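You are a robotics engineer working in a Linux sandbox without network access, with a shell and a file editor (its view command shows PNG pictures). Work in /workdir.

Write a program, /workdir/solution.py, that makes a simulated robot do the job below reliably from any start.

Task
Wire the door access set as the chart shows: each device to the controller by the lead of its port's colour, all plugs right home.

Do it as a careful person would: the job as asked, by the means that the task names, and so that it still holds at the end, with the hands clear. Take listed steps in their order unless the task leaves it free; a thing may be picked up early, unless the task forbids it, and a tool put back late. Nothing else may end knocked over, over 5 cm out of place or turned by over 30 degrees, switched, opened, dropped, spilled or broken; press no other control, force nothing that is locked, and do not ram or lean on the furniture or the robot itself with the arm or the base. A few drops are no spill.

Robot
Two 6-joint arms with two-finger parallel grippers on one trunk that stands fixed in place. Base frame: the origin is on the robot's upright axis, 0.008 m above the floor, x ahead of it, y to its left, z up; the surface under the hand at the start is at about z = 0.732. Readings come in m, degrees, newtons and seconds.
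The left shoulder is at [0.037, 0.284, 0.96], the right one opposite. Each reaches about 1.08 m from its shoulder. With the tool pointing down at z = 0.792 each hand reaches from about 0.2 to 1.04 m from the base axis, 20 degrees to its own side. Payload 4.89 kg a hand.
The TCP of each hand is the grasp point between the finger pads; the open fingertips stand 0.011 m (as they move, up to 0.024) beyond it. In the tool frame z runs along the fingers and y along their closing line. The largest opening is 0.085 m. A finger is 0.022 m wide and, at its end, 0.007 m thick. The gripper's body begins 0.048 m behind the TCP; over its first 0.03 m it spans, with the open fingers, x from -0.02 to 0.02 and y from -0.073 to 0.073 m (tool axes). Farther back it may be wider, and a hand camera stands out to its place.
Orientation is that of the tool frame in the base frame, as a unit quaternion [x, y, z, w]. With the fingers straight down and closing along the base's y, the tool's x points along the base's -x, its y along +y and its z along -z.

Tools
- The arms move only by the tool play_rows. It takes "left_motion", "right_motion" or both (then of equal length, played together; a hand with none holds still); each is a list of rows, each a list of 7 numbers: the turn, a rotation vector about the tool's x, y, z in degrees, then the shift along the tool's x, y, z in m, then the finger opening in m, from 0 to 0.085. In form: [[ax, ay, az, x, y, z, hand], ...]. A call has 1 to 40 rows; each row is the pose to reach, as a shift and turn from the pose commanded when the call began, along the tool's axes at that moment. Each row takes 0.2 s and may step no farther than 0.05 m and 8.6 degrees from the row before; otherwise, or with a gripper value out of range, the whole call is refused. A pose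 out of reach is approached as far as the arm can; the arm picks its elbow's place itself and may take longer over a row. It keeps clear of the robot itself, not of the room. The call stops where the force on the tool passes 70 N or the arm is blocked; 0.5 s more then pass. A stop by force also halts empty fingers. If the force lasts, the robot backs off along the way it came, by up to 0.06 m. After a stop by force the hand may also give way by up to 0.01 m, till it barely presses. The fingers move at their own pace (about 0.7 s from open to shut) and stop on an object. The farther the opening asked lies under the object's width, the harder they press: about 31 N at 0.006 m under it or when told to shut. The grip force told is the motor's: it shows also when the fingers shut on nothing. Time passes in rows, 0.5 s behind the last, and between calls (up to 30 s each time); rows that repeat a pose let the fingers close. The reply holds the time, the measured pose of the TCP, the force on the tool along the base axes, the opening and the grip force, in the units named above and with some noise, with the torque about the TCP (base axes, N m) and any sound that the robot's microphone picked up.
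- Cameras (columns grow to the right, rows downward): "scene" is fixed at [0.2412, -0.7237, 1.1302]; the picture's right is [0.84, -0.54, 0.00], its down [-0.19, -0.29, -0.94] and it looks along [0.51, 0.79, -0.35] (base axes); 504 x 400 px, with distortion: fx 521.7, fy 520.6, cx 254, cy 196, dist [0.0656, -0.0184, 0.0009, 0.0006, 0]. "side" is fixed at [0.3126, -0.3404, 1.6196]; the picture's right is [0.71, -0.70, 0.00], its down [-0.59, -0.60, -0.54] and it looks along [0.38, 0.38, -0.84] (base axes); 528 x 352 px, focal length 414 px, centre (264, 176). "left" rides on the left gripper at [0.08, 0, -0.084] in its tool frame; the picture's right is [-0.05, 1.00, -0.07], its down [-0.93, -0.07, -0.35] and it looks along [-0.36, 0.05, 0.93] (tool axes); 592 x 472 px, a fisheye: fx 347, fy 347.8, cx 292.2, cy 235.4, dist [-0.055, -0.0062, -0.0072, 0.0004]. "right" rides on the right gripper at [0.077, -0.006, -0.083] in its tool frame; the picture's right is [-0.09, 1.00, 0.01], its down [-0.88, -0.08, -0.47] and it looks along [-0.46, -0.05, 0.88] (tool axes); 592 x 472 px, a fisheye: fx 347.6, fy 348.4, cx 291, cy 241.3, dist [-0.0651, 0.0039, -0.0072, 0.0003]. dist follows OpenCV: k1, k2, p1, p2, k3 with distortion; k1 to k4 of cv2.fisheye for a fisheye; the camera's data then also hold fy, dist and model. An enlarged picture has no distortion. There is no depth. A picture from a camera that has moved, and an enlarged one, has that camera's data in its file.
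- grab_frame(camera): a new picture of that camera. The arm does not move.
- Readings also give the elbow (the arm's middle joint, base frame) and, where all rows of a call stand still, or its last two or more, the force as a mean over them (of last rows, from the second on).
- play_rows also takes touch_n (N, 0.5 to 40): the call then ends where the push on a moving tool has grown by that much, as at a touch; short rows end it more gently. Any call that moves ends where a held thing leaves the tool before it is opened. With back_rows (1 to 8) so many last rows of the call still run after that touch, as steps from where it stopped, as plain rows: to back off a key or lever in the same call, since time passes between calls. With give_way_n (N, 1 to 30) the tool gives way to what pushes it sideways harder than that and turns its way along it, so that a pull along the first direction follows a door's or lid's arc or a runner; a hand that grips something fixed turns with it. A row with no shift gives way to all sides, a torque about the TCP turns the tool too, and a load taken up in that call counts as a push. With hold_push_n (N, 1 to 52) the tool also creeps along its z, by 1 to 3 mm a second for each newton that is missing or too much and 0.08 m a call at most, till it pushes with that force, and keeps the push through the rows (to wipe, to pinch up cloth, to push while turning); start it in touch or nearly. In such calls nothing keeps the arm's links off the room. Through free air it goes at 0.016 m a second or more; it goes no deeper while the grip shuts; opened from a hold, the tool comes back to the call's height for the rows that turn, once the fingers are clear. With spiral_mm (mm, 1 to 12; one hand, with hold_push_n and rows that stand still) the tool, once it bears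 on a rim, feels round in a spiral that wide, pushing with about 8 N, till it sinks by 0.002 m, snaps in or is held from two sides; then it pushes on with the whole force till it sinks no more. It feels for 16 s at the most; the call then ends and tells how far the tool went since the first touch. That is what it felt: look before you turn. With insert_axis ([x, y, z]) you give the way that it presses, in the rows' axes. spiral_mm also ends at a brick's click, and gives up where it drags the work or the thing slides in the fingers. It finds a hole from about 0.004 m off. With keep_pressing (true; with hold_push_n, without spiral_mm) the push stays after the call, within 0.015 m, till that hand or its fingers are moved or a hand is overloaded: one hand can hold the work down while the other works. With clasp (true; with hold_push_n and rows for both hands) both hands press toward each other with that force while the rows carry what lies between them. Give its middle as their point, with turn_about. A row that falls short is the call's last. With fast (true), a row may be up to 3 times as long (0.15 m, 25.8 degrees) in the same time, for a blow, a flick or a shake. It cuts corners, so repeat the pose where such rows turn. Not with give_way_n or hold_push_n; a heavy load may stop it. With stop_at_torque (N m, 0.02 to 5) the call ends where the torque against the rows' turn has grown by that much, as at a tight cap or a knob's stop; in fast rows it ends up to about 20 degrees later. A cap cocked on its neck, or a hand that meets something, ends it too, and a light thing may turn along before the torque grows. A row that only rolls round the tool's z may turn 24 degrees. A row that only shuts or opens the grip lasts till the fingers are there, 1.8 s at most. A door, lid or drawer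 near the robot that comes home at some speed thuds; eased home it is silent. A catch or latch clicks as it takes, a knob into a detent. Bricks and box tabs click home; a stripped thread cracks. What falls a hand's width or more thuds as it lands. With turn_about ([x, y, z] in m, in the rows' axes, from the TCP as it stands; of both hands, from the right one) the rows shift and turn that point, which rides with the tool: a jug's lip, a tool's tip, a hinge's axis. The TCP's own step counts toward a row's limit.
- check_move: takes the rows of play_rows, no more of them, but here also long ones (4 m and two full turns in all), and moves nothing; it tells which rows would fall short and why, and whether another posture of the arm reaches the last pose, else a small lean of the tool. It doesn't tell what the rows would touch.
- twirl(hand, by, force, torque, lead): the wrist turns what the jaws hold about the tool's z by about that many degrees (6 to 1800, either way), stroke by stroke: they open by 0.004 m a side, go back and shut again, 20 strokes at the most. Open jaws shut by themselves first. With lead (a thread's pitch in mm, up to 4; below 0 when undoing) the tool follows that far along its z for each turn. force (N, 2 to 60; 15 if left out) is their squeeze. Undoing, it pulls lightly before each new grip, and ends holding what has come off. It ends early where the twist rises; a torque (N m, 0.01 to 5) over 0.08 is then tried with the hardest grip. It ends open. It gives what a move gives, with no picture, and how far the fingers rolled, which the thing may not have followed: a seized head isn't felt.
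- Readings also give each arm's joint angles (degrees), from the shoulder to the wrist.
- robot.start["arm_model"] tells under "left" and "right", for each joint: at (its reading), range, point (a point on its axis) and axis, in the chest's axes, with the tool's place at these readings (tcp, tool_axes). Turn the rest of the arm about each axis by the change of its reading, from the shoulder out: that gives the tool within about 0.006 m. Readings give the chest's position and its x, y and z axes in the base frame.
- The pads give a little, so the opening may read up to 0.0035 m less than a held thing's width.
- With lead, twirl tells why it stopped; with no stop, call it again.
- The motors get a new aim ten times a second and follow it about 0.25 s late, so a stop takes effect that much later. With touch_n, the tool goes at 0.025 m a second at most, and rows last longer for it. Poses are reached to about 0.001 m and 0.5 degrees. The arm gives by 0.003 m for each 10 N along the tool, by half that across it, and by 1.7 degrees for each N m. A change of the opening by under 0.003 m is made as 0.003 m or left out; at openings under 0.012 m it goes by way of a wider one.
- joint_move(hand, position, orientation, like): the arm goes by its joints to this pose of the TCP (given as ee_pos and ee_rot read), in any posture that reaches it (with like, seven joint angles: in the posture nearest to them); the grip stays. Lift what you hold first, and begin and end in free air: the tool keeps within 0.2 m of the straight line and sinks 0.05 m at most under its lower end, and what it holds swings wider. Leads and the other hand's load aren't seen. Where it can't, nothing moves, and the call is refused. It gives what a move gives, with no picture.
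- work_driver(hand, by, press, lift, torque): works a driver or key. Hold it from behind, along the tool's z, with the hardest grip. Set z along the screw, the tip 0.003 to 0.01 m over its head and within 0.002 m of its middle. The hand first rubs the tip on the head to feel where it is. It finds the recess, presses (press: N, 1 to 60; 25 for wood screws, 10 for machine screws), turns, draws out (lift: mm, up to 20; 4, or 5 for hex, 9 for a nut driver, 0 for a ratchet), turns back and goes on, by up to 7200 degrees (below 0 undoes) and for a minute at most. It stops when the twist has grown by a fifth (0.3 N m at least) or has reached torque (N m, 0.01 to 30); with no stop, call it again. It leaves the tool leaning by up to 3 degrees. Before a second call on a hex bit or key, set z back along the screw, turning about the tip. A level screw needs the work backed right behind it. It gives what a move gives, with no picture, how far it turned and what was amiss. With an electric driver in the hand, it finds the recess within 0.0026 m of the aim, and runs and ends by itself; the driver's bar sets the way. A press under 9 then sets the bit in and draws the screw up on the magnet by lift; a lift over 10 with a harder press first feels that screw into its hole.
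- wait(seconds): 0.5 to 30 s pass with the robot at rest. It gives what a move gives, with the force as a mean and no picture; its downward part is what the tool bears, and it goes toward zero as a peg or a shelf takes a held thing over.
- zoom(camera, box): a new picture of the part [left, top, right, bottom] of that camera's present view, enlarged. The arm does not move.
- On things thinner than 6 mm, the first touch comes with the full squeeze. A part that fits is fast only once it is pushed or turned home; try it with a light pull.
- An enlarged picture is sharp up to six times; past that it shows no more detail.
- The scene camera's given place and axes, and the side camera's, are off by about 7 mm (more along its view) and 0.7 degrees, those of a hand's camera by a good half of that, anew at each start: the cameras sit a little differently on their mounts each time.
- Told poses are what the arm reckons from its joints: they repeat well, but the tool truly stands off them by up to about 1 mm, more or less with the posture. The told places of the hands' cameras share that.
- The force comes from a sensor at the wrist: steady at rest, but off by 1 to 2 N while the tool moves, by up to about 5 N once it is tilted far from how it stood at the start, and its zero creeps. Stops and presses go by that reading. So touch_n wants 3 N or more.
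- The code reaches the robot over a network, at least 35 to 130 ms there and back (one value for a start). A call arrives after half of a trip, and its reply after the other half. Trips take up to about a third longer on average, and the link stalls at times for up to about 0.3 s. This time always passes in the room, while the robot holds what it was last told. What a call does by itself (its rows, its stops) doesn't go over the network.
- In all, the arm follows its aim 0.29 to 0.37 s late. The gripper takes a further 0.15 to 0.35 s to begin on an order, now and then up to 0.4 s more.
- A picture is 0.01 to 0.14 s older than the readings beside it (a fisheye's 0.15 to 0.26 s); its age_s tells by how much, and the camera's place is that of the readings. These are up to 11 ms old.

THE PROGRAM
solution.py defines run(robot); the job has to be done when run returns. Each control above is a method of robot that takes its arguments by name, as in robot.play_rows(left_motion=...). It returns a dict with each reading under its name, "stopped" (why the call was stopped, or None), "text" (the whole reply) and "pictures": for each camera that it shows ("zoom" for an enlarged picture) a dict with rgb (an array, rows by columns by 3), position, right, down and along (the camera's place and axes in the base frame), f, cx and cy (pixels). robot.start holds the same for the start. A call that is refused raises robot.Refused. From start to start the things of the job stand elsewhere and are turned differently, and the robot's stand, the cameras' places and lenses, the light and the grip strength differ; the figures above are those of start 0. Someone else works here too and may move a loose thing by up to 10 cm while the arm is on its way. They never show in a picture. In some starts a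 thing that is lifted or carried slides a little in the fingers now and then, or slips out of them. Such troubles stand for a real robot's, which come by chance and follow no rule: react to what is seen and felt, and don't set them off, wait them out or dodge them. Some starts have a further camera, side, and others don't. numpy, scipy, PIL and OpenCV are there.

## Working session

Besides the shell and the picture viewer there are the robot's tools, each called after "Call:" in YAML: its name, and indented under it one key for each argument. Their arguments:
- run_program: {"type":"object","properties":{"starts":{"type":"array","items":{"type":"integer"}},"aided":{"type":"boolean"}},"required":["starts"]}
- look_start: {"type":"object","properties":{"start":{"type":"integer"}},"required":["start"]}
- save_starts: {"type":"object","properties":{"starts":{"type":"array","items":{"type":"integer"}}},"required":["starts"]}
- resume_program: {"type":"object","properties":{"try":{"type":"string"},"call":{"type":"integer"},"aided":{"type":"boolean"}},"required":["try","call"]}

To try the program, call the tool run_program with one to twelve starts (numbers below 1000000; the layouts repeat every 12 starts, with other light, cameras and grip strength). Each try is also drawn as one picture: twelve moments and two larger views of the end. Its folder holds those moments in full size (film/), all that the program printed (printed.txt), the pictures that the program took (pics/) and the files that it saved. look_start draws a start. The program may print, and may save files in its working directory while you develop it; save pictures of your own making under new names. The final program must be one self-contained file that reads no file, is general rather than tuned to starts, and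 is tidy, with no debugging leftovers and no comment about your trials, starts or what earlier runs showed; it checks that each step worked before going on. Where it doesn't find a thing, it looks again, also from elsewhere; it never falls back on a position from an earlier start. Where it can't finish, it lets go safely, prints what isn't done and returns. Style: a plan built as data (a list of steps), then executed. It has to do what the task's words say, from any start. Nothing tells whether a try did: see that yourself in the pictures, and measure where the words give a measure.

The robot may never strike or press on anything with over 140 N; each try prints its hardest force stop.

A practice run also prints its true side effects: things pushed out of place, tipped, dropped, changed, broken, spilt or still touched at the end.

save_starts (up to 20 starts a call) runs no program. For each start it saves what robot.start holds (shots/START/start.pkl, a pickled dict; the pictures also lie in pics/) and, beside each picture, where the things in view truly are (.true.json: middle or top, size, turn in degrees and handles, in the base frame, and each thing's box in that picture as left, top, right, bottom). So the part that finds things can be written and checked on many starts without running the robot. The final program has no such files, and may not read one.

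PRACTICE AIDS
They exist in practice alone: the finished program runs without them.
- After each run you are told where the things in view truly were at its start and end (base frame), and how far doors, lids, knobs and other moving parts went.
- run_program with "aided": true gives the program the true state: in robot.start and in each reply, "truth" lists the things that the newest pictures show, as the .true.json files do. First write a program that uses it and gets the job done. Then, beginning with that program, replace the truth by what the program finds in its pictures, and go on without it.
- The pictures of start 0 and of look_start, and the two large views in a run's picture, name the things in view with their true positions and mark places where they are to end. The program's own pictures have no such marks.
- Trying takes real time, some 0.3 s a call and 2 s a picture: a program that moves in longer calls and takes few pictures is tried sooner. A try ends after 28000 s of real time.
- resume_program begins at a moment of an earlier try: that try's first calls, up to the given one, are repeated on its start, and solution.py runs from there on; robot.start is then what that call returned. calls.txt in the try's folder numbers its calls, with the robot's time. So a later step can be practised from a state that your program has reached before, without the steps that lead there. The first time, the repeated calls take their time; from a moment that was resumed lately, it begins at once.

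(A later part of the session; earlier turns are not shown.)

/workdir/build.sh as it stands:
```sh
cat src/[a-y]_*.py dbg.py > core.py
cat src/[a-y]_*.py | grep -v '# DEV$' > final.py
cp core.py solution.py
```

```bash
cd /workdir && cat src/f_order.py src/e_site.py
```

```text
# ---------------------------------------------------------------- the order of the moves
# Points on the table are complex numbers in the board's frame here. An order is a list of moves
# (colour, end, place), each of which takes one end of a lead to a place on the table or, for None, to its port.

LEAD_LENGTH = 0.414                                     # between the middles of its plugs
LINKS = np.clip((np.arange(28) - 1.5) / 24, 0.0, 1.0)   # shares of the cable; the outer links are the stiff plugs
PLACES = [complex(-x, y) for x in (0.09, 0.14, 0.19) for y in np.arange(-0.4, 0.41, 0.025)]


class Lead:
    """A lead as an elastic line from its left plug to its right one."""

    def __init__(self, seats, ends, yaws, swivelling=None, effort=0.0):
        self.seats, self.ends, self.effort = seats, ends, effort
        self.plugged = [end == seat for end, seat in zip(ends, seats)]
        swivel = 0 * LINKS if swivelling is None else (1 - LINKS, LINKS)[swivelling]
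        bends = np.array([np.sin(np.pi * LINKS), 0.35 * np.sin(2 * np.pi * LINKS), 0.7 * swivel])
        angles = yaws[0] + np.pi + (yaws[1] - yaws[0] + np.pi) * LINKS - 2 * bends[1]
        for _ in range(6):
            links = np.exp(1j * angles) * LEAD_LENGTH / len(LINKS)
            missing, effects = ends[1] - ends[0] - links.sum(), 1j * bends @ links
            change = np.linalg.lstsq([effects.real, effects.imag], [missing.real, missing.imag], rcond=None)[0]
            angles = angles + np.clip(change, -0.5, 0.5) @ bends
        self.line = ends[0] + np.r_[0, np.cumsum(links)]
        self.yaws = [angles[0] - np.pi, angles[-1] - 2 * np.pi]

    def course(self, board):
        """Points in the room along the lead, about a millimetre apart."""
        along = np.linspace(0.0, len(LINKS), 15 * len(LINKS) + 1)
        line = ndimage.gaussian_filter1d(np.interp(along, range(len(self.line)), self.line), 5, mode="nearest")
        sag = np.interp(along, (2.5, 8.0), (PORT_HEIGHT - 0.004, 0.0))
        return board.points(line, 0.004 + sag * self.plugged[0] + sag[::-1] * self.plugged[1])

    @functools.lru_cache(maxsize=20000)
    def after(self, end, place):
        """The lead once one end is moved: a loose other plug swivels, and is dragged along if it lies too far off."""
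        ends, yaws = list(self.ends), list(self.yaws)
        ends[end], yaws[end] = self.seats[end] if place is None else place, 0.0
        span = ends[1 - end] - ends[end] + 0.075
        drag = max(0.0, abs(span) - 0.275)
        effort = self.effort + np.interp((ends[0] - ends[1]).imag, (-0.02, 0.04, 0.08), (6.0, 0.7, 0.0))
        if place is not None:
            effort += 1.6 + 2.0 * abs(place - self.ends[end])
        if self.plugged[1 - end]:
            return Lead(self.seats, ends, yaws, None, effort + 100 * drag)
        ends[1 - end] -= drag * span / abs(span)
        return Lead(self.seats, ends, yaws, 1 - end, effort + 15 * drag)

    @functools.lru_cache(maxsize=100000)
    def crossings(self, other):
        """The links at which another lead crosses this one, and from which side (1 or -1)."""
        own, theirs = np.diff(self.line)[:, None], np.diff(other.line)
        offset = (other.line[:-1] - self.line[:-1, None]).conj()
        area = (own.conj() * theirs).imag + 1e-15
        meet = (abs((offset * own).imag / area - 0.5) < 0.5) & (abs((offset * theirs).imag / area - 0.5) < 0.5)
        return meet.nonzero()[0].tolist(), np.sign(area[meet]).tolist()

    @functools.lru_cache(maxsize=100000)
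    def hindrance(self, point, on_top):
        """How much this lead is in the way of gripping a plug at the point."""
        distances = abs(self.line - point)
        cost = (2.5 if on_top else 0.9) * np.exp(-(distances.min() / 0.024) ** 2)
        for part, plugged in zip((distances[:5], distances[:-6:-1]), self.plugged):
            cost += 5.0 * np.exp(-(part.min() / 0.03) ** 2) if plugged else 2.0 * np.exp(-(part[0] / 0.03) ** 2)
        return cost


class Planner:
    """Searches for the order of moves that least buries, drags and intertwines the leads."""

    def __init__(self, leads, covers):
        """covers[a][b] holds the points along lead a at which lead b is seen."""
        self.leads, self.covers = leads, covers

    @functools.lru_cache(maxsize=100)
    def layers(self, a, b):
        """For each of two leads the sum of the sides from which it crosses over the other, and the upper one."""
        over, uppers = {a: 0, b: 0}, []
        for link, side in zip(*self.leads[a].crossings(self.leads[b])):
            at = self.leads[a].line[link:link + 2].mean()
            seen = {upper: np.exp(-abs(self.covers[lower][upper] - at) / 0.02).sum() for upper, lower in ((a, b), (b, a))}
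            uppers.append(max(seen, key=seen.get))
            over[uppers[-1]] += side
        return over, max(over, key=uppers.count)

    @functools.lru_cache(maxsize=100000)
    def tangle(self, a, b, moves):
        """What the moves of two leads do to each other.

        A plug is carried over everything while its cable stays under what lay on it, so two leads
        get clasped where each crosses over the other from opposite sides.
        """
        leads, (over, upper) = dict(self.leads), self.layers(a, b)
        over, on_top, cost = dict(over), {(upper, 0), (upper, 1)}, 0.0
        for colour, end, place in moves:
            still = a if colour == b else b
            lead, other = leads[colour], leads[still]
            leads[colour] = moved = lead.after(end, place)
            over[colour] = sum(leads[a].crossings(leads[b])[1]) - over[still]
            cost += other.hindrance(lead.ends[end], (colour, end) not in on_top) + 1.5 * max(0, -over[a] * over[b])
            if place is not None:
                cost += 2 * other.hindrance(place, False)
            pulls = [abs(moved.line[link] - lead.line[link]) for link in lead.crossings(other)[0]]
            if pulls and (over[still] or upper == still):
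                cost += (0.7 + 15 * max(pulls)) * (0.3 if all(other.plugged) else 1.0)
            on_top, upper = on_top - {(still, 0), (still, 1)} | {(colour, end)}, colour
        return cost

    def cost(self, order):
        leads, half_done = dict(self.leads), 0
        for index, (colour, end, place) in enumerate(order):
            leads[colour] = leads[colour].after(end, place)
            half_done += (place is None) * (index if all(leads[colour].plugged) else -index)
        return (0.15 * half_done + sum(lead.effort for lead in leads.values())
                + sum(self.tangle(*pair, tuple(move for move in order if move[0] in pair))
                      for pair in itertools.combinations(leads, 2)))

    def varied(self, order, chance):
        """The order with a move or a whole lead at another time, or with a change in what is laid aside."""
        colour, end, place = picked = chance.choice(order)
        index, moves = order.index(picked), list(order)
        if chance.random() < 0.6:
            part = chance.choice(([picked], [move for move in order if move[0] == colour and move[2] is None]))
            moves = [move for move in order if move not in part]
            index = chance.randint(0, len(moves))
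            moves[index:index] = chance.sample(part, len(part))
        else:
            near = (place or self.leads[colour].ends[end]) + complex(chance.gauss(0, 0.06), chance.gauss(0, 0.1))
            aside = (colour, end, min(PLACES, key=lambda point: abs(point - near)))
            if place is None:
                moves.insert(chance.randint(0, index), aside)
            else:
                moves[index:index + 1] = chance.choice(([aside], []))
        return [move for index, move in enumerate(moves) if (*move[:2], None) not in moves[:index]]

    def search(self, order, surcharge):
        """Improves on an order by simulated annealing; surcharge(order) is added to its cost."""
        chance = random.Random(0)
        best = now = (self.cost(order) + surcharge(order), order)
        for heat in np.tile(np.geomspace(1.5, 0.08, 35 * len(order) ** 2), 6):
            order = self.varied(now[1], chance)
            cost = self.cost(order) + surcharge(order)
            if cost < now[0] + heat * chance.expovariate(1.0):
                now = (cost, order)
                best = now if cost < best[0] else best
        return best[1]


# ---------------------------------------------------------------- the work place

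PORT_HEIGHT = 0.034         # of the ports over the board's underside, at full scale
DEVICE_TOP = 0.032          # over the ports
# Length, half width and half height of the room before a port for its plug's body, boot and stiff cable end.
PLUGGED_ROOM = ((0.033, 0.01, 0.009), (0.044, 0.006, 0.006), (0.058, 0.004, 0.004))


class Board:
    """The devices on their board, as measured."""

    def __init__(self, ports, scale):
        self.ports, self.scale = ports, scale
        self.half = BODY_HALF * scale
        self.pose = Pose((ports[0].pose.at + ports[-1].pose.at) / 2, ports[0].pose.axes)
        self.half_length = np.linalg.norm(ports[0].pose.at - self.pose.at) + 0.06
        self.table_heights = [self.pose.at[2] - PORT_HEIGHT * scale] * 3

    @property
    def table(self):
        """Height of the table top, from the ports and from the plugs seen lying on it."""
        return float(np.median(self.table_heights))

    def flat(self, points):
        """Points in the room as complex numbers in the board's frame."""
        return self.pose.into(points) @ [1, 1j, 0]

    def points(self, flat, height):
        """Points in the room, at a height over the table."""
        return self.pose.out(np.stack(np.broadcast_arrays(flat.real, flat.imag, self.table + height - self.pose.at[2]), -1))

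    def distance(self, points):
        """How far points lie before the devices' faces."""
        return -self.pose.into(points)[..., 0]

    def covers(self, points, margin):
        """Which points lie over the board or within a margin of it."""
        local = self.pose.into(points)
        return (local[..., 0] > -margin) & (abs(local[..., 1]) < self.half_length + margin)

    def is_hit_by(self, points):
        """Whether any of the points lies in a device or in a plug that sticks in its port."""
        hit = self.covers(points, 0.004) & (points[:, 2] < self.pose.at[2] + DEVICE_TOP)
        for port in self.ports:
            if port.filled:
                local = abs(port.pose.into(points))
                hit |= (local[:, None] < PLUGGED_ROOM).all(2).any(1)
        return bool(hit.any())

    def seat(self, port):
        """Pose of a plug that is right home in the port."""
        return Pose(port.pose.out([-self.half[0], 0.0, 0.0]), port.pose.axes)

    def footing(self, plug):
        """Level pose under a loose plug, as low as the fingertips should go."""
        bottom = plug.pose.at[2] - abs(plug.pose.axes[2, 1:]) @ self.half[1:]
        return Pose(np.r_[plug.pose.at[:2], max(self.table, bottom) + 0.0008], heading(plug.pose.yaw))

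    def ports_of(self, colour):
        return [port for port in self.ports if port.colour == colour]

    def empty_ports(self, colour):
        return [port for port in self.ports_of(colour) if not port.filled]


class Map:
    """The leads in one picture, laid on a level grid."""

    def __init__(self, view, palette, board, grid):
        self.view, self.palette, self.grid, self.board = view, palette, grid, board
        self.step = float(np.linalg.norm(grid[1, 0] - grid[0, 0]))
        self.origin = Pose(grid[0, 0], heading(yaw_of(grid[1, 0] - grid[0, 0])))
        self.masks, self.seen = self.masks_at(grid)

    def masks_at(self, points):
        rgb, seen = self.view.sample(points, cv2.GaussianBlur(self.view.rgb, (0, 0), 0.7))
        bare = seen & ~self.board.covers(points, 0.005)
        return {colour: mask & bare for colour, mask in self.palette.masks(rgb).items()}, seen

    def cells(self, points):
        """Rows and columns of points in the room."""
        return self.origin.into(points)[..., :2] / self.step

    def flattened(self, points):
        """Where points in the room appear on the grid's level."""
        eye = self.view.pose.at
        return eye + (points - eye) * (self.origin.at[2] - eye[2]) / (points[..., 2:] - eye[2])

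    def values(self, image, points):
        return ndimage.map_coordinates(np.float32(image), np.moveaxis(self.cells(points), -1, 0), order=1)

    def covered(self, points):
        """Mask of the cells that the hull of these points hides."""
        hull = cv2.convexHull(np.int32(np.rint(self.cells(self.flattened(points))[:, ::-1] * 8)))
        return cv2.fillConvexPoly(np.zeros(self.seen.shape, np.uint8), hull, 1, shift=3) > 0

    def loose_plugs(self, colour):
        bridged = cv2.morphologyEx(np.uint8(self.masks[colour]), cv2.MORPH_CLOSE, disc(0.0035 / self.step)) > 0
        mask = bridged & ndimage.binary_closing(np.any(list(self.masks.values()), axis=0))
        for port in self.board.ports:
            if port.filled:
                mask = mask & ~self.covered(port.pose.out(BOX * [0.018, 0.008, 0.007] - [0.018, 0, 0]))
        return spot_plugs(mask, self.grid, self.view.pose.at, colour)

    def trace(self, colour, guess):
        """Follows a lead along a guessed course; gives its true points and, for each colour, where on it that is seen."""
        def extended(totals, row):
            return row + ndimage.grey_erosion(totals, structure=-0.09 * np.arange(-3, 4) ** 2, mode="nearest")

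        offsets = np.arange(-80, 81) * 0.001
        band = guess[:, None] + unit(np.cross(UP, np.gradient(guess, axis=0)))[:, None] * offsets[:, None]
        masks, seen = self.masks_at(band)
        cost = np.where(masks[colour], 0.0, np.where(np.any(list(masks.values()), axis=0) | ~seen, 0.6, 1.0))
        cost = cv2.GaussianBlur(cost, (0, 0), 1.0) + 1.5 * abs(offsets)
        cost[[0, -1]] += 1000 * abs(offsets)
        there, back = (np.array(list(itertools.accumulate(cost[::way], extended)))[::way] for way in (1, -1))
        path = range(len(band)), (there + back - cost).argmin(1)
        return (ndimage.gaussian_filter1d(band[path], 2, axis=0, mode="nearest"),
                {name: mask[path] for name, mask in masks.items()})

    def obstacles(self, plug, cable, others):
        """Masks of the other cables and of the solid things round a plug and the points of its own cable."""
        half = self.board.half
        own = np.uint8(self.covered(plug.pose.out(BOX * (half + 0.0008 + self.step)))
                       | self.covered(plug.pose.out(BOX * [0.008, 0.0062, 0.004] - [half[0] + 0.008, 0, 0])))
        cv2.polylines(own, [np.int32(np.rint(self.cells(cable)[:, ::-1]))], False, 1, round(0.012 / self.step))
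        rest = [np.uint8(mask & ((own == 0) | (colour != plug.colour))) for colour, mask in self.masks.items()]
        cables = cv2.morphologyEx(np.max(rest, axis=0), cv2.MORPH_OPEN, disc(0.001 / self.step)) > 0
        solids = np.any([cv2.morphologyEx(mask, cv2.MORPH_OPEN, disc(0.0055 / self.step)) for mask in rest], axis=0)
        for other in others:
            tip = TIP_LENGTH[other.colour] / 2
            solids |= self.covered(other.pose.out(BOX * (half - 0.001)))
            solids |= self.covered(other.pose.out(BOX * [tip, 0.006 if other.colour in FLAT_TIPS else 0.002, 0.002]
                                                  + [half[0] + tip, 0, 0]))
        return cables, solids


# ---------------------------------------------------------------- ways to grip a plug

def backed(pose, distance):
    """A tool pose, drawn back along the fingers."""
    return pose.shifted(-distance * pose.axes[:, 2])


def tips_at(point, yaw, lean):
    """Tool pose that has the fingertips' lowest edge on the level of a point and their middle over it."""
    return backed(Pose(point + FINGER_HALF * abs(np.sin(lean)) * UP, tool_axes(yaw, lean)), FINGER_TIP)


def gripper_points(opening):
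    """Points that fill the fingers and their links, in the tool frame."""
    x, y, height = (part.ravel() for part in np.meshgrid((-1, 0, 1), np.linspace(-1, 1, 9), np.arange(0, 0.08, 0.005)))
    wide = opening / 2 + np.interp(height, (0.0, 0.006, 0.02, 0.05, 0.094), (FINGER_THICKNESS, 0.012, 0.016, 0.034, 0.056))
    deep = np.where(height < 0.037, FINGER_HALF, np.where(abs(y) > 0.8, 0.0135, 0.02))
    return np.c_[x * deep, y * wide, FINGER_TIP - height]


@dataclass
class Grip:
    """A way to take hold of a plug."""
    kind: str                # "body"; "sweep": the body, after pushing a cable off it; "cable": its cable
    place: Pose              # level pose between the fingertips
    opening: float
    cost: float
    entry: tuple = (0.0, 0.0, 0.0)      # where the shut fingers come down for a sweep, from the place
    lean: float = 0.0
    cant: float = 0.0        # sideways lean, for a plug that lies on a corner

    @property
    def tool(self):
        clearance = (self.opening / 2 + FINGER_THICKNESS) * abs(np.sin(self.cant))
        return self.place.shifted(clearance * UP).rolled(self.cant) * tips_at(np.zeros(3), 0.0, self.lean)

    @property
    def sweep(self):
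        """Tool poses with the fingertips just higher than the plug: at the entry and over the place."""
        over = backed(self.tool, 2 * BODY_HALF[2] + 0.0007)
        return over.shifted(self.place.axes @ self.entry), over

    def fits(self, board):
        if self.kind == "sweep" and board.is_hit_by(self.sweep[0].out(gripper_points(0.0))):
            return False
        return not board.is_hit_by(self.tool.out(gripper_points(self.opening)))


def body_grips(plug, board):
    level = board.footing(plug)
    width = 2 * abs(level.axes[:, 1] @ plug.pose.axes) @ BODY_HALF
    gaps, cant = (0.0018, 0.003, 0.005), 0.3 * np.sign(plug.cant) * (abs(plug.cant) > 0.4)
    grips = [Grip("body", level.nudged([-back, (left - right) / 2, 0, 0, 0, 0]), width + left + right,
                  150 * abs(back - 0.002) + 0.001 / left + 0.001 / right, cant=cant)
             for back in (0.0, 0.002, 0.005, 0.008, 0.011) for left in gaps for right in gaps]
    return grips + [Grip("sweep", level.nudged([-back, 0, 0, 0, 0, 0]), width + 0.006,
                         3.0 + 100 * back + 40 * radius + 0.5 * np.cos(angle),
                         (radius * np.cos(angle), radius * np.sin(angle), 0.0))
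                    for back in (0.002, 0.008) for radius in (0.014, 0.022, 0.032)
                    for angle in np.radians(range(0, 360, 30))]


def cable_grips(plug, cable, ground):
    """Grips on the bare stretches of the cable, whose points run from the plug's middle on."""
    board, grips = ground.board, []
    bare = ground.values(ground.masks[plug.colour], ground.flattened(cable)) > 0.3
    for index in range(30, len(cable) - 10, 5):
        at, ahead = cable[index], cable[index - 8] - cable[index + 8]
        if bare[index - 8:index + 9].all():
            place = Pose(np.r_[at[:2], board.table + 0.0005], heading(wrap(yaw_of(ahead), np.pi)))
            slack = 0.001 * index - np.linalg.norm(at - cable[0])
            cost = (3.2 + 0.02 * index + 40 * slack + 1.5 * (not bare[index:index + 60].all())
                    + 100 * max(0.0, board.distance(at) - 0.23))
            grips += [Grip("cable", place, opening, cost + 0.012 / opening) for opening in (0.013, 0.018)]
    return grips


def rated(grips, ground, obstacles):
    """The grips, each with the cost of what the fingers would land on or shut in."""
    cables, solids = np.float32(obstacles)
    images = cables, solids, cv2.GaussianBlur(cables + 2 * solids, (0, 0), 0.002 / ground.step) + ~ground.seen

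    def footprint(place, opening):
        x, y = np.meshgrid(np.linspace(-1, 1, 23) * FINGER_HALF, np.linspace(-1, 1, 41) * (opening / 2 + FINGER_THICKNESS))
        points = ground.flattened(place.out(np.stack([x, y, 0 * x + BODY_HALF[2]], -1)))
        return *(ground.values(image, points) for image in images), abs(y) < opening / 2 - 0.001

    def cost(grip):
        cable, solid, doubt, inside = footprint(grip.place, grip.opening)
        if grip.kind == "sweep":
            return 0.8 * solid.sum() + 0.04 * footprint(grip.place.nudged([*grip.entry, 0, 0, 0]), 0.0)[2].sum()
        return 0.8 * solid.sum() + 0.12 * cable[inside].sum() + min(2.5, 0.03 * cable[~inside].sum() + 0.02 * doubt.sum())

    return [replace(grip, cost=grip.cost + cost(grip)) for grip in grips]
```

```bash
cd /workdir && cat src/d_arm.py dbg.py ord.py
```

```text
# ---------------------------------------------------------------- the arms

OPEN = 0.085
MOST_ROWS = 40
MOST_TURN = 0.14            # in one row


def swing(start, end):
    """The turn from one tool pose to another, the way round that does not wind up the wrist."""
    short = Rotation.from_matrix(start.axes.T @ end.axes).as_rotvec()
    first, last = (wrap(yaw_of(pose.axes[:, 1]) - np.pi / 2) for pose in (start, end))
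    return short - 2 * np.pi * unit(short) * (abs(last - first) > np.pi and np.linalg.norm(short) > 0.5)


def row_count(start, end, step):
    rows = max(np.linalg.norm(end.at - start.at) / step, np.linalg.norm(swing(start, end)) / MOST_TURN)
    return max(1, int(np.ceil(rows)))


def between(start, end, count):
    whole_turn = swing(start, end)
    return [Pose(start.at + (end.at - start.at) * share, start.axes @ turn(whole_turn * share))
            for share in np.arange(1, count + 1) / count]


def together(targets, rest=3, **options):
    """Moves open, empty hands at once, each in a straight line; targets maps the arms to their poses."""
    count = max(row_count(arm.aim, target, 0.045) for arm, target in targets.items())
    paths = {arm: between(arm.aim, target, count) + [target] * rest for arm, target in targets.items()}
    for first in range(0, count + rest, MOST_ROWS):
        rows = {}
        for arm, path in paths.items():
            arm.asked_width = OPEN
            rows.update(arm.rows(path[first:first + MOST_ROWS]))
        reply = arm.robot.play_rows(**rows, **options)
        for arm, path in paths.items():
            arm.arrive(reply, path[:first + MOST_ROWS][-1])
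        if reply["stopped"]:
            return reply["stopped"]
    return None


class Arm:
    """One arm with its gripper and its camera."""

    def __init__(self, robot, hand):
        self.robot, self.hand = robot, hand
        self.fix = np.zeros(6)
        self.asked_width = min(OPEN, robot.start[f"{hand}_width"])
        self.read(robot.start)
        self.aim = self.pose
        self.wide = View(robot.start["pictures"][hand], hand)
        self.mounts = [self.pose.inverse() * self.wide.told]
        model = robot.start["arm_model"][hand]
        points, axes = np.array(model["point"]), np.array(model["axis"])
        self.shoulder = np.array(robot.start["chest position"]) + points[0] @ np.array(robot.start["chest axes"])
        self.length = sum(np.linalg.norm(np.cross(points[b] - points[a], axes[1])) for a, b in ((1, 3), (3, 4)))
        self.offsets = ((points[5] - points[0]) @ axes[1], abs((points[6] - points[5]) @ axes[5]),
                        abs((np.array(model["tcp"]) - points[5]) @ axes[6]))

    def read(self, reply):
        self.reply = reply
        self.pose = Pose(np.array(reply[f"{self.hand}_ee_pos"], float),
                         Rotation.from_quat(reply[f"{self.hand}_ee_rot"]).as_matrix())
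        self.force = np.array(reply[f"{self.hand}_contact_force"], float)
        self.width = float(reply[f"{self.hand}_width"])

    @property
    def mount(self):
        """The camera's told pose in the tool frame."""
        return Pose(np.median([m.at for m in self.mounts], axis=0),
                    Rotation.from_matrix([m.axes for m in self.mounts]).mean().as_matrix())

    def spare_reach(self, pose):
        """How much farther the arm could stretch at this pose of the tool."""
        sideways, wrist, tool = self.offsets
        knuckle = pose.at - tool * pose.axes[:, 2] - self.shoulder
        normal = heading(yaw_of(knuckle) - np.arcsin(np.clip(sideways / np.hypot(*knuckle[:2]), -1, 1)))[:, 1]
        end = knuckle - sideways * normal - wrist * unit(np.cross(pose.axes[:, 2], normal))
        return self.length - np.linalg.norm(end)

    def rows(self, poses):
        changes = [self.aim.inverse() * pose for pose in poses]
        return {f"{self.hand}_motion": [[*Rotation.from_matrix(change.axes).as_rotvec(degrees=True).tolist(),
                                         *change.at.tolist(), float(self.asked_width)] for change in changes]}

    def arrive(self, reply, target):
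        """Takes in the reply to a move; tells why it stopped early, or None."""
        self.read(reply)
        astray = np.linalg.norm(self.pose.at - target.at) > 0.003 + 0.0003 * np.linalg.norm(self.force)
        self.aim = self.pose if reply["stopped"] or astray or self.pose.angle_to(target) > 0.05 else target
        return reply["stopped"]

    def play(self, poses, **options):
        return self.arrive(self.robot.play_rows(**self.rows(poses), **options), poses[-1])

    def go(self, *targets, width=None, step=0.04, rest=0, **options):
        """Moves in straight lines through the targets, at most step metres a row."""
        if width is not None:
            self.asked_width = width
        poses = [pose for start, end in zip((self.aim, *targets), targets)
                 for pose in between(start, end, row_count(start, end, step))] + [targets[-1]] * rest
        for first in range(0, len(poses), MOST_ROWS):
            stopped = self.play(poses[first:first + MOST_ROWS], **options)
            if stopped:
                return stopped
        return None

    def settle(self, target, within=0.0004):
        """Takes out what is left between the reading and a target close by."""
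        for _ in range(2):
            if np.linalg.norm(self.pose.at - target.at) > within:
                self.aim = self.pose
                self.go(target, step=0.004)
        self.aim = self.pose

    def heard(self, sound):
        return any(line.startswith("heard") and sound in line for line in self.reply["text"].splitlines())

    def _view(self, reply):
        kind, picture = next(iter(reply["pictures"].items()))
        view = View(picture, self.hand, self.fix, kind)
        if len(self.mounts) < 12:
            self.mounts.append(self.pose.inverse() * view.told)
        return view

    def look(self):
        return self._view(self.robot.grab_frame(camera=self.hand))

    def look_at(self, point, radius):
        """An enlarged picture of a ball round the point."""
        local = (self.pose * self.mount).nudged(self.fix).into(point)
        rows, columns = self.wide.rgb.shape[:2]
        half = np.clip(self.wide.focal[0] * np.arctan(radius / np.linalg.norm(local)), 50, rows / 2 - 1)
        u, v = np.clip(self.wide.pixels_of_local(local), half, [columns - half, rows - half])
        box = [int(u - half), int(v - half), int(u + half), int(v + half)]
        return self._view(self.robot.zoom(camera=self.hand, box=box))

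    def viewpoint(self, point, yaw, lean, distance, ahead=0.3, roll=0.0):
        """Tool pose from which the camera sees the point that far off, that many radians ahead of the fingers' line."""
        axes = turn(heading(yaw)[:, 0] * roll) @ tool_axes(yaw, lean)
        seen_at = self.mount.at + distance * np.array([-np.sin(ahead), 0.0, np.cos(ahead)])
        return Pose(np.asarray(point) - axes @ seen_at, axes)



# ---- development only
import pickle as _pickle, time as _time
LOG = []; NOTES = []; CLOCK = [0.0]
class Spy:
    def __init__(s, robot):
        s._r = robot; s.start = robot.start; s.Refused = robot.Refused
        LOG.append(('start', {}, s._pack(robot.start)))
    def _pack(s, r):
        r = dict(r)
        r['pictures'] = {k: dict(p, rgb=cv2.imencode('.png', p['rgb'])[1]) for k, p in r.get('pictures', {}).items()}
        return r
    def __getattr__(s, name):
        f = getattr(s._r, name)
        def call(**kw):
            r = f(**kw)
            LOG.append((name, kw, s._pack(r)))
            CLOCK[0] = r.get('clock', CLOCK[0])
            for l in r['text'].splitlines():
                if l.startswith('heard') and l != 'heard: snap': note('SOUND', l)
            if r.get('stopped') and 'as much as was asked' not in r['stopped']: note('STOP', r['stopped'][:200])
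            return r
        return call
def note(tag, text='', **kw):
    LOG.append(('note', dict(kw, tag=tag, text=text), {}))
    if text: NOTES.append(f"{CLOCK[0]:.0f} p{sum(e[0] in ('zoom', 'grab_frame') for e in LOG) - 1} {tag} {text}")
def mm(v): return np.round(np.asarray(v) * 1000, 1).tolist()
def eul(R): return np.round(Rotation.from_matrix(R).as_euler('ZYX', degrees=True), 1).tolist()
def save_log():
    _pickle.dump(LOG, open('log.pkl', 'wb')); open('notes.txt', 'w').write('\n'.join(NOTES) + '\n')
# order of moves per try: ord.py PREFIX...
import sys,glob,re,os
rows=[]
for p in sys.argv[1:]:
    for f in glob.glob(f'runs/{p}_*/notes.txt'):
        s=int(f.split('start')[1].split('/')[0]); out=[]; t=0
        for l in open(f):
            w=l.split()
            if len(w)<3: continue
            t=w[0]
            if w[2]=='choose': out.append(w[3][0].upper()+w[7][0]+('' if w[10]=='True' else '(clear)'))
            elif w[2]=='grip' and w[3]!='body': out[-1]+='.'+w[3]
            elif w[2]=='layout' and 'clear' not in out[-1]: out[-1]+='(lay)'
            elif w[2]=='TROUBLE': out[-1]+='!'+'_'.join(w[4:7])
            elif w[2] in('SPIRAL','HOOKED','STOP','SOUND'): out[-1]+='#'+w[2][:4]
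        rows.append((s%12,p,s,t,' '.join(out)))
for r in sorted(rows): print(*r[:4],r[4][:330])
```

```bash
cd /workdir && sh build.sh && python -c "import solution" && python -m pyflakes final.py 2>/dev/null | head; ls runs | tail -3
```

```text
021_start849859
021_start975143
021_start978296
```

Call:
run_program:
  starts: [978296,975143]

```text
start 978296: the program ran to its end; ended at 1341 s after 682 calls; force stops 0; side effects: none; picture: runs/022_start978296/film.png
truly, at the start (base frame, m): blue lead middle [0.742, 0.328, 0.735]; blue plug middle [0.846, 0.413, 0.738], turned -48.0 degrees; blue plug middle [0.82, 0.343, 0.738], turned -42.0 degrees; red lead middle [0.71, 0.159, 0.736]; red plug middle [0.784, 0.251, 0.738], turned -64.0 degrees; red plug middle [0.829, 0.161, 0.738], turned -64.0 degrees; yellow lead middle [0.691, 0.091, 0.735]; yellow plug middle [0.81, 0.117, 0.739], turned -102.0 degrees; yellow plug middle [0.785, 0.019, 0.738], turned -102.0 degrees; orange lead middle [0.676, -0.077, 0.735]; orange plug middle [0.811, -0.075, 0.738], turned -95.0 degrees; orange plug middle [0.744, -0.106, 0.738], turned -73.0 degrees; green lead middle [0.678, -0.182, 0.735]; green plug middle [0.804, -0.228, 0.738], turned -140.0 degrees; green plug middle [0.726, -0.256, 0.738], turned -110.0 degrees
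truly, at the end (base frame, m): blue lead middle [0.773, 0.15, 0.747]; blue plug middle [0.878, 0.212, 0.764], turned -90.0 degrees; blue plug middle [0.879, 0.083, 0.765], turned -90.0 degrees; red lead middle [0.783, 0.186, 0.749]; red plug middle [0.876, 0.304, 0.764], turned -88.0 degrees; red plug middle [0.876, 0.121, 0.764], turned -90.0 degrees; yellow lead middle [0.772, -0.054, 0.747]; yellow plug middle [0.879, 0.006, 0.764], turned -89.0 degrees; yellow plug middle [0.879, -0.112, 0.764], turned -90.0 degrees; orange lead middle [0.785, -0.145, 0.746]; orange plug middle [0.877, -0.031, 0.764], turned -91.0 degrees; orange plug middle [0.877, -0.262, 0.764], turned -90.0 degrees; green lead middle [0.785, -0.075, 0.752]; green plug middle [0.879, 0.044, 0.764], turned -90.0 degrees; green plug middle [0.88, -0.187, 0.765], turned -90.0 degrees
orange port of the device: the plug has shifted in the fingers
orange port of the device: the plug has shifted in the fingers
orange port of the device: the plug has shifted in the fingers
orange port of the controller: the plug has shifted in the fingers
orange port of the controller: the plug has shifted in the fingers
orange port of the controller: the plug has shifted in the fingers
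yellow port of the device: the plug has shifted in the fingers
yellow port of the controller: the lead is caught
orange port of the device: the plug has shifted in the fingers
orange port of the controller: the plug has shifted in the fingers
orange port of the device: the plug has shifted in the fingers
green port of the controller: the plug has shifted in the fingers
green port of the device: the plug has shifted in the fingers
All ten plugs are home.

start 975143: the program ran to its end; ended at 667 s after 390 calls; force stops 0; side effects: none; picture: runs/022_start975143/film.png
truly, at the start (base frame, m): blue lead middle [0.707, 0.242, 0.748]; blue plug middle [0.797, 0.298, 0.752], turned -79.0 degrees; blue plug middle [0.821, 0.266, 0.752], turned -64.0 degrees; red lead middle [0.707, 0.001, 0.748]; red plug middle [0.797, 0.081, 0.752], turned -74.0 degrees; red plug middle [0.825, -0.014, 0.752], turned -73.0 degrees; yellow lead middle [0.713, -0.007, 0.75]; yellow plug middle [0.832, 0.042, 0.752], turned -91.0 degrees; yellow plug middle [0.814, -0.063, 0.752], turned -89.0 degrees; orange lead middle [0.641, -0.052, 0.751]; orange plug middle [0.756, 0.012, 0.752], turned -63.0 degrees; orange plug middle [0.738, -0.093, 0.752], turned -83.0 degrees; green lead middle [0.72, -0.41, 0.748]; green plug middle [0.74, -0.267, 0.752], turned -28.0 degrees; green plug middle [0.84, -0.389, 0.752], turned -40.0 degrees
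truly, at the end (base frame, m): blue lead middle [0.76, 0.09, 0.762]; blue plug middle [0.868, 0.154, 0.779], turned -90.0 degrees; blue plug middle [0.867, 0.026, 0.779], turned -90.0 degrees; red lead middle [0.765, 0.156, 0.762]; red plug middle [0.866, 0.247, 0.779], turned -90.0 degrees; red plug middle [0.865, 0.066, 0.779], turned -90.0 degrees; yellow lead middle [0.759, -0.11, 0.761]; yellow plug middle [0.867, -0.052, 0.779], turned -90.0 degrees; yellow plug middle [0.866, -0.17, 0.779], turned -90.0 degrees; orange lead middle [0.771, -0.203, 0.761]; orange plug middle [0.865, -0.092, 0.779], turned -90.0 degrees; orange plug middle [0.864, -0.32, 0.779], turned -91.0 degrees; green lead middle [0.771, -0.128, 0.767]; green plug middle [0.867, -0.013, 0.78], turned -90.0 degrees; green plug middle [0.866, -0.245, 0.779], turned -90.0 degrees
All ten plugs are home.
```

```bash
cd /workdir && python ord.py 022; cut -c1-190 runs/022_start978296/notes.txt | grep -v -E ' (carry|loose|down) ' | head -90
```

```text
8 022 978296 1338 Yc(clear) Rc Rd Gc(clear) Od!plug_has_shifted(lay) Od!plug_has_shifted(lay) Od!plug_has_shifted(lay) Oc!plug_has_shifted(lay) Oc!plug_has_shifted(lay) Oc!plug_has_shifted(lay) Yd!plug_has_shifted(lay) Yd Yc!lead_is_caught Yc.cable Yc.cable Yc Bc Bd Od!plug_has_shifted(lay) Oc!plug_has_shifted(lay) Od.sweep!plug_has_shifted(lay) 
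11 022 975143 664 Gc(clear) Bc(clear) Od(clear) Oc Od Yd Yc Rd Rc Gd Gc Bc Bd
32 p25 ports n 50 scale 0.950 mis 0.008
35 p29 palettes zoom 0/57 21/64 46/64 129/48 216/53 | left -10/64 15/58 42/64 133/41 218/62 | right -3/51 20/62 45/55 135/46 219/41
38 p31 order 14.8 Yc(0.19,0.13) Rc Rd Yd(0.19,0.00) Gc Oc Od Gd Yd Yc Bc Bd | ry:-1,1
38 p31 choose yellow port of the controller left to_port False at (-0.084+0.095j) yaw -12 first 0.1
50 p33 examine q 0.99 z -0.7 ypr [-11.9, 1.1, 0.6]
50 p33 grip body cost 0.4 at [-1.9, -0.0, -5.1] open 26.1 lean 0.20 entry [0.0, 0.0, 0.0] tip False to_port False
54 p34 approach q 0.98 moved [-0.3, 0.3, 0.1] z -0.6 ypr [-12.0, 1.3, 0.1]
59 p34 shut w 15.2 F [ 0.6 -0.3  0.6] held [-2.6, 0.6, 20.5] grip 40.2
62 p34 layout at (-0.19+0.125j)
78 p36 order 8.4 Rc Rd Gc Oc Od Gd Yd Yc Bc Bd | ry:-1,0
78 p36 choose red port of the controller left to_port True at (-0.101+0.133j) yaw 18 first 0.1
90 p38 examine q 0.99 z -0.6 ypr [20.3, -0.1, 0.3]
90 p38 grip body cost 0.4 at [-2.0, -0.0, -5.2] open 26.1 lean 0.20 entry [0.0, 0.0, 0.0] tip False to_port True
93 p39 approach q 0.98 moved [-0.2, 0.1, -0.2] z -0.9 ypr [20.2, 0.0, 0.1]
98 p39 shut w 15.2 F [0.8 0.1 0.6] held [-3.1, -0.3, 20.9] grip 39.5
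105 p40 hold q 0.83 by [0.1, 0.1, -0.4] [0.1, 0.4, -0.0]
115 p40 push 8.8:0 5.8:4 4.2:12 1.8:9 -0.3:13! -0.3:20 -0.4:28 side [5. 5.] 
123 p42 order 6.8 Rd Gc(0.19,-0.20) Od Oc Yd Yc Bc Bd Gc Gd | ry:-1,0
123 p42 choose red port of the device left to_port True at (-0.14+0.221j) yaw 36 first 0.1
134 p44 examine q 0.99 z -0.7 ypr [37.6, -0.1, 0.7]
134 p44 grip body cost 0.4 at [-2.0, -0.1, -5.2] open 26.2 lean 0.20 entry [0.0, 0.0, 0.0] tip False to_port True
137 p45 approach q 0.98 moved [-0.3, 0.1, 0.1] z -0.6 ypr [37.6, 0.0, 0.2]
142 p45 shut w 15.2 F [ 0.5 -0.1  0.7] held [-2.3, -0.2, 20.9] grip 39.9
152 p46 hold q 0.75 by [0.1, 0.4, -0.0] [0.2, 0.7, -0.0]
162 p46 push 8.6:1 6.8:6 5.2:12 4.4:17 3.5:21 0.7:16! -0.8:21 -0.9:28 side [1. 7.] 
171 p48 order 11.5 Gc(0.19,-0.20) Od Oc Yd Yc Bc Bd Gc Gd | ry:-1,0
171 p48 choose green port of the controller right to_port False at (-0.091-0.246j) yaw -48 first 0.1
180 p50 examine q 0.99 z -0.4 ypr [-49.8, 0.1, -2.0]
180 p50 grip body cost 0.4 at [-2.0, 0.2, -5.4] open 26.5 lean 0.20 entry [0.0, 0.0, 0.0] tip False to_port False
184 p51 approach q 0.98 moved [0.2, 0.0, 0.3] z -0.1 ypr [-49.7, 0.2, -0.7]
188 p51 shut w 15.2 F [-1.4  0.3  0.6] held [-2.7, 0.1, 20.9] grip 40.0
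192 p51 layout at (-0.19-0.2j)
208 p53 order 9.7 Od Oc Yd Yc Bc Bd Gc Gd | ry:-1,0
208 p53 choose orange port of the device right to_port True at (-0.148-0.127j) yaw 18 first 0.1
217 p55 examine q 0.99 z 0.3 ypr [16.6, -0.4, -2.0]
217 p55 grip body cost 0.4 at [-2.0, 0.2, -6.1] open 26.5 lean 0.20 entry [0.0, 0.0, 0.0] tip False to_port True
220 p56 approach q 0.98 moved [0.1, -0.1, -0.2] z 0.2 ypr [16.9, 0.1, -0.5]
225 p56 shut w 15.2 F [-0.7 -0.6  0.6] held [-2.3, 0.2, 21.1] grip 40.0
238 p57 hold q 0.80 by [-3.6, 0.2, 3.0] [1.6, 10.1, 89.5]
238 p57 TROUBLE the plug has shifted in the fingers
240 p57 layout at (-0.09-0.275j)
257 p59 order 9.7 Od Oc Yd Yc Bc Bd Gc Gd | ry:-1,0 og:-1,0
257 p59 choose orange port of the device right to_port True at (-0.087-0.277j) yaw -6 first 0.1
266 p61 examine q 0.99 z 0.7 ypr [-2.3, -0.0, -0.2]
266 p61 grip body cost 0.4 at [-2.0, 0.0, -5.9] open 26.0 lean 0.20 entry [0.0, 0.0, 0.0] tip False to_port True
269 p62 approach q 0.98 moved [0.0, 0.1, -0.4] z 0.4 ypr [-2.2, 0.2, -0.1]
274 p62 shut w 15.2 F [-0.8 -0.5  0.4] held [-2.0, -0.1, 21.1] grip 39.4
281 p63 hold q 0.79 by [-5.1, -1.0, 4.4] [-0.8, 5.9, -0.2]
281 p63 TROUBLE the plug has shifted in the fingers
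284 p63 layout at (-0.09-0.275j)
301 p65 order 9.7 Od Oc Yd Yc Bc Bd Gc Gd | ry:-1,0 og:-1,0
301 p65 choose orange port of the device right to_port True at (-0.085-0.274j) yaw 0 first 0.1
310 p67 examine q 0.98 z -0.1 ypr [-0.2, -0.2, -2.0]
310 p67 grip body cost 0.4 at [-2.0, 0.2, -5.8] open 26.5 lean 0.20 entry [0.0, 0.0, 0.0] tip False to_port True
313 p68 approach q 0.98 moved [0.0, -0.2, 0.0] z -0.0 ypr [-0.1, 0.1, -0.4]
318 p68 shut w 15.2 F [-1.2  0.1 -0.2] held [-3.0, -0.3, 20.6] grip 40.1
325 p69 hold q 0.80 by [-3.7, 0.4, 3.2] [1.9, 10.1, 89.4]
325 p69 TROUBLE the plug has shifted in the fingers
328 p69 layout at (-0.09-0.275j)
345 p71 order 9.6 Oc Od Yd Yc Gc Gd Bc Bd | ry:-1,0 og:-1,0
345 p71 choose orange port of the controller right to_port True at (-0.079-0.102j) yaw 42 first 0.1
354 p73 examine q 0.99 z -0.2 ypr [39.0, -0.1, -1.1]
354 p73 grip body cost 0.4 at [-2.0, 0.1, -5.6] open 26.3 lean 0.20 entry [0.0, 0.0, 0.0] tip False to_port True
357 p74 approach q 0.98 moved [0.3, -0.0, 0.4] z 0.2 ypr [39.1, 0.2, -0.2]
363 p74 shut w 15.2 F [-1.5 -0.9 -0.1] held [-3.3, -0.1, 20.4] grip 39.2
370 p75 hold q 0.72 by [-6.4, -0.5, 5.0] [0.1, 11.3, 86.5]
370 p75 TROUBLE the plug has shifted in the fingers
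373 p75 layout at (-0.14-0.075j)
392 p77 order 10.2 Oc Od Yd Yc Gc Gd Bc Bd | ry:-1,0 og:-1,0
392 p77 choose orange port of the controller right to_port True at (-0.13-0.073j) yaw 24 first 0.1
401 p79 examine q 0.99 z 0.2 ypr [20.9, -0.2, -2.0]
401 p79 grip body cost 0.4 at [-2.0, 0.2, -6.0] open 26.5 lean 0.20 entry [0.0, 0.0, 0.0] tip False to_port True
404 p80 approach q 0.99 moved [-0.0, -0.2, -0.1] z 0.1 ypr [21.1, 0.2, -0.4]
409 p80 shut w 15.2 F [-0.7  0.   0.7] held [-3.0, -0.2, 20.2] grip 39.7
418 p81 hold q 0.76 by [-5.3, -1.1, 4.2] [-0.6, 6.2, -1.0]
418 p81 TROUBLE the plug has shifted in the fingers
420 p81 layout at (-0.14-0.075j)
439 p83 order 10.2 Oc Od Yd Yc Gc Gd Bc Bd | ry:-1,0 og:-1,0
439 p83 choose orange port of the controller right to_port True at (-0.132-0.072j) yaw 18 first 0.1
448 p85 examine q 0.99 z -0.3 ypr [15.7, -0.1, -1.7]
448 p85 grip body cost 0.4 at [-2.0, 0.2, -5.5] open 26.4 lean 0.20 entry [0.0, 0.0, 0.0] tip False to_port True
452 p86 approach q 0.98 moved [-0.0, -0.2, 0.3] z -0.1 ypr [15.8, 0.0, -0.5]
456 p86 shut w 15.2 F [-0.9  0.3 -0.4] held [-3.0, 0.2, 20.3] grip 40.2
465 p87 hold q 0.75 by [-5.3, -1.4, 4.2] [-0.5, 4.7, -1.4]
465 p87 TROUBLE the plug has shifted in the fingers
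468 p87 layout at (-0.14-0.075j)
487 p89 order 11.3 Yd Yc Od Oc Bc Bd Gc Gd | ry:-1,0 og:-1,0
487 p89 choose yellow port of the device right to_port True at (-0.129+0.008j) yaw 0 first 0.1
496 p91 examine q 0.98 z -0.1 ypr [-1.9, -0.1, -1.2]
496 p91 grip body cost 0.4 at [-2.0, 0.1, -5.7] open 26.3 lean 0.20 entry [0.0, 0.0, 0.0] tip False to_port True
```

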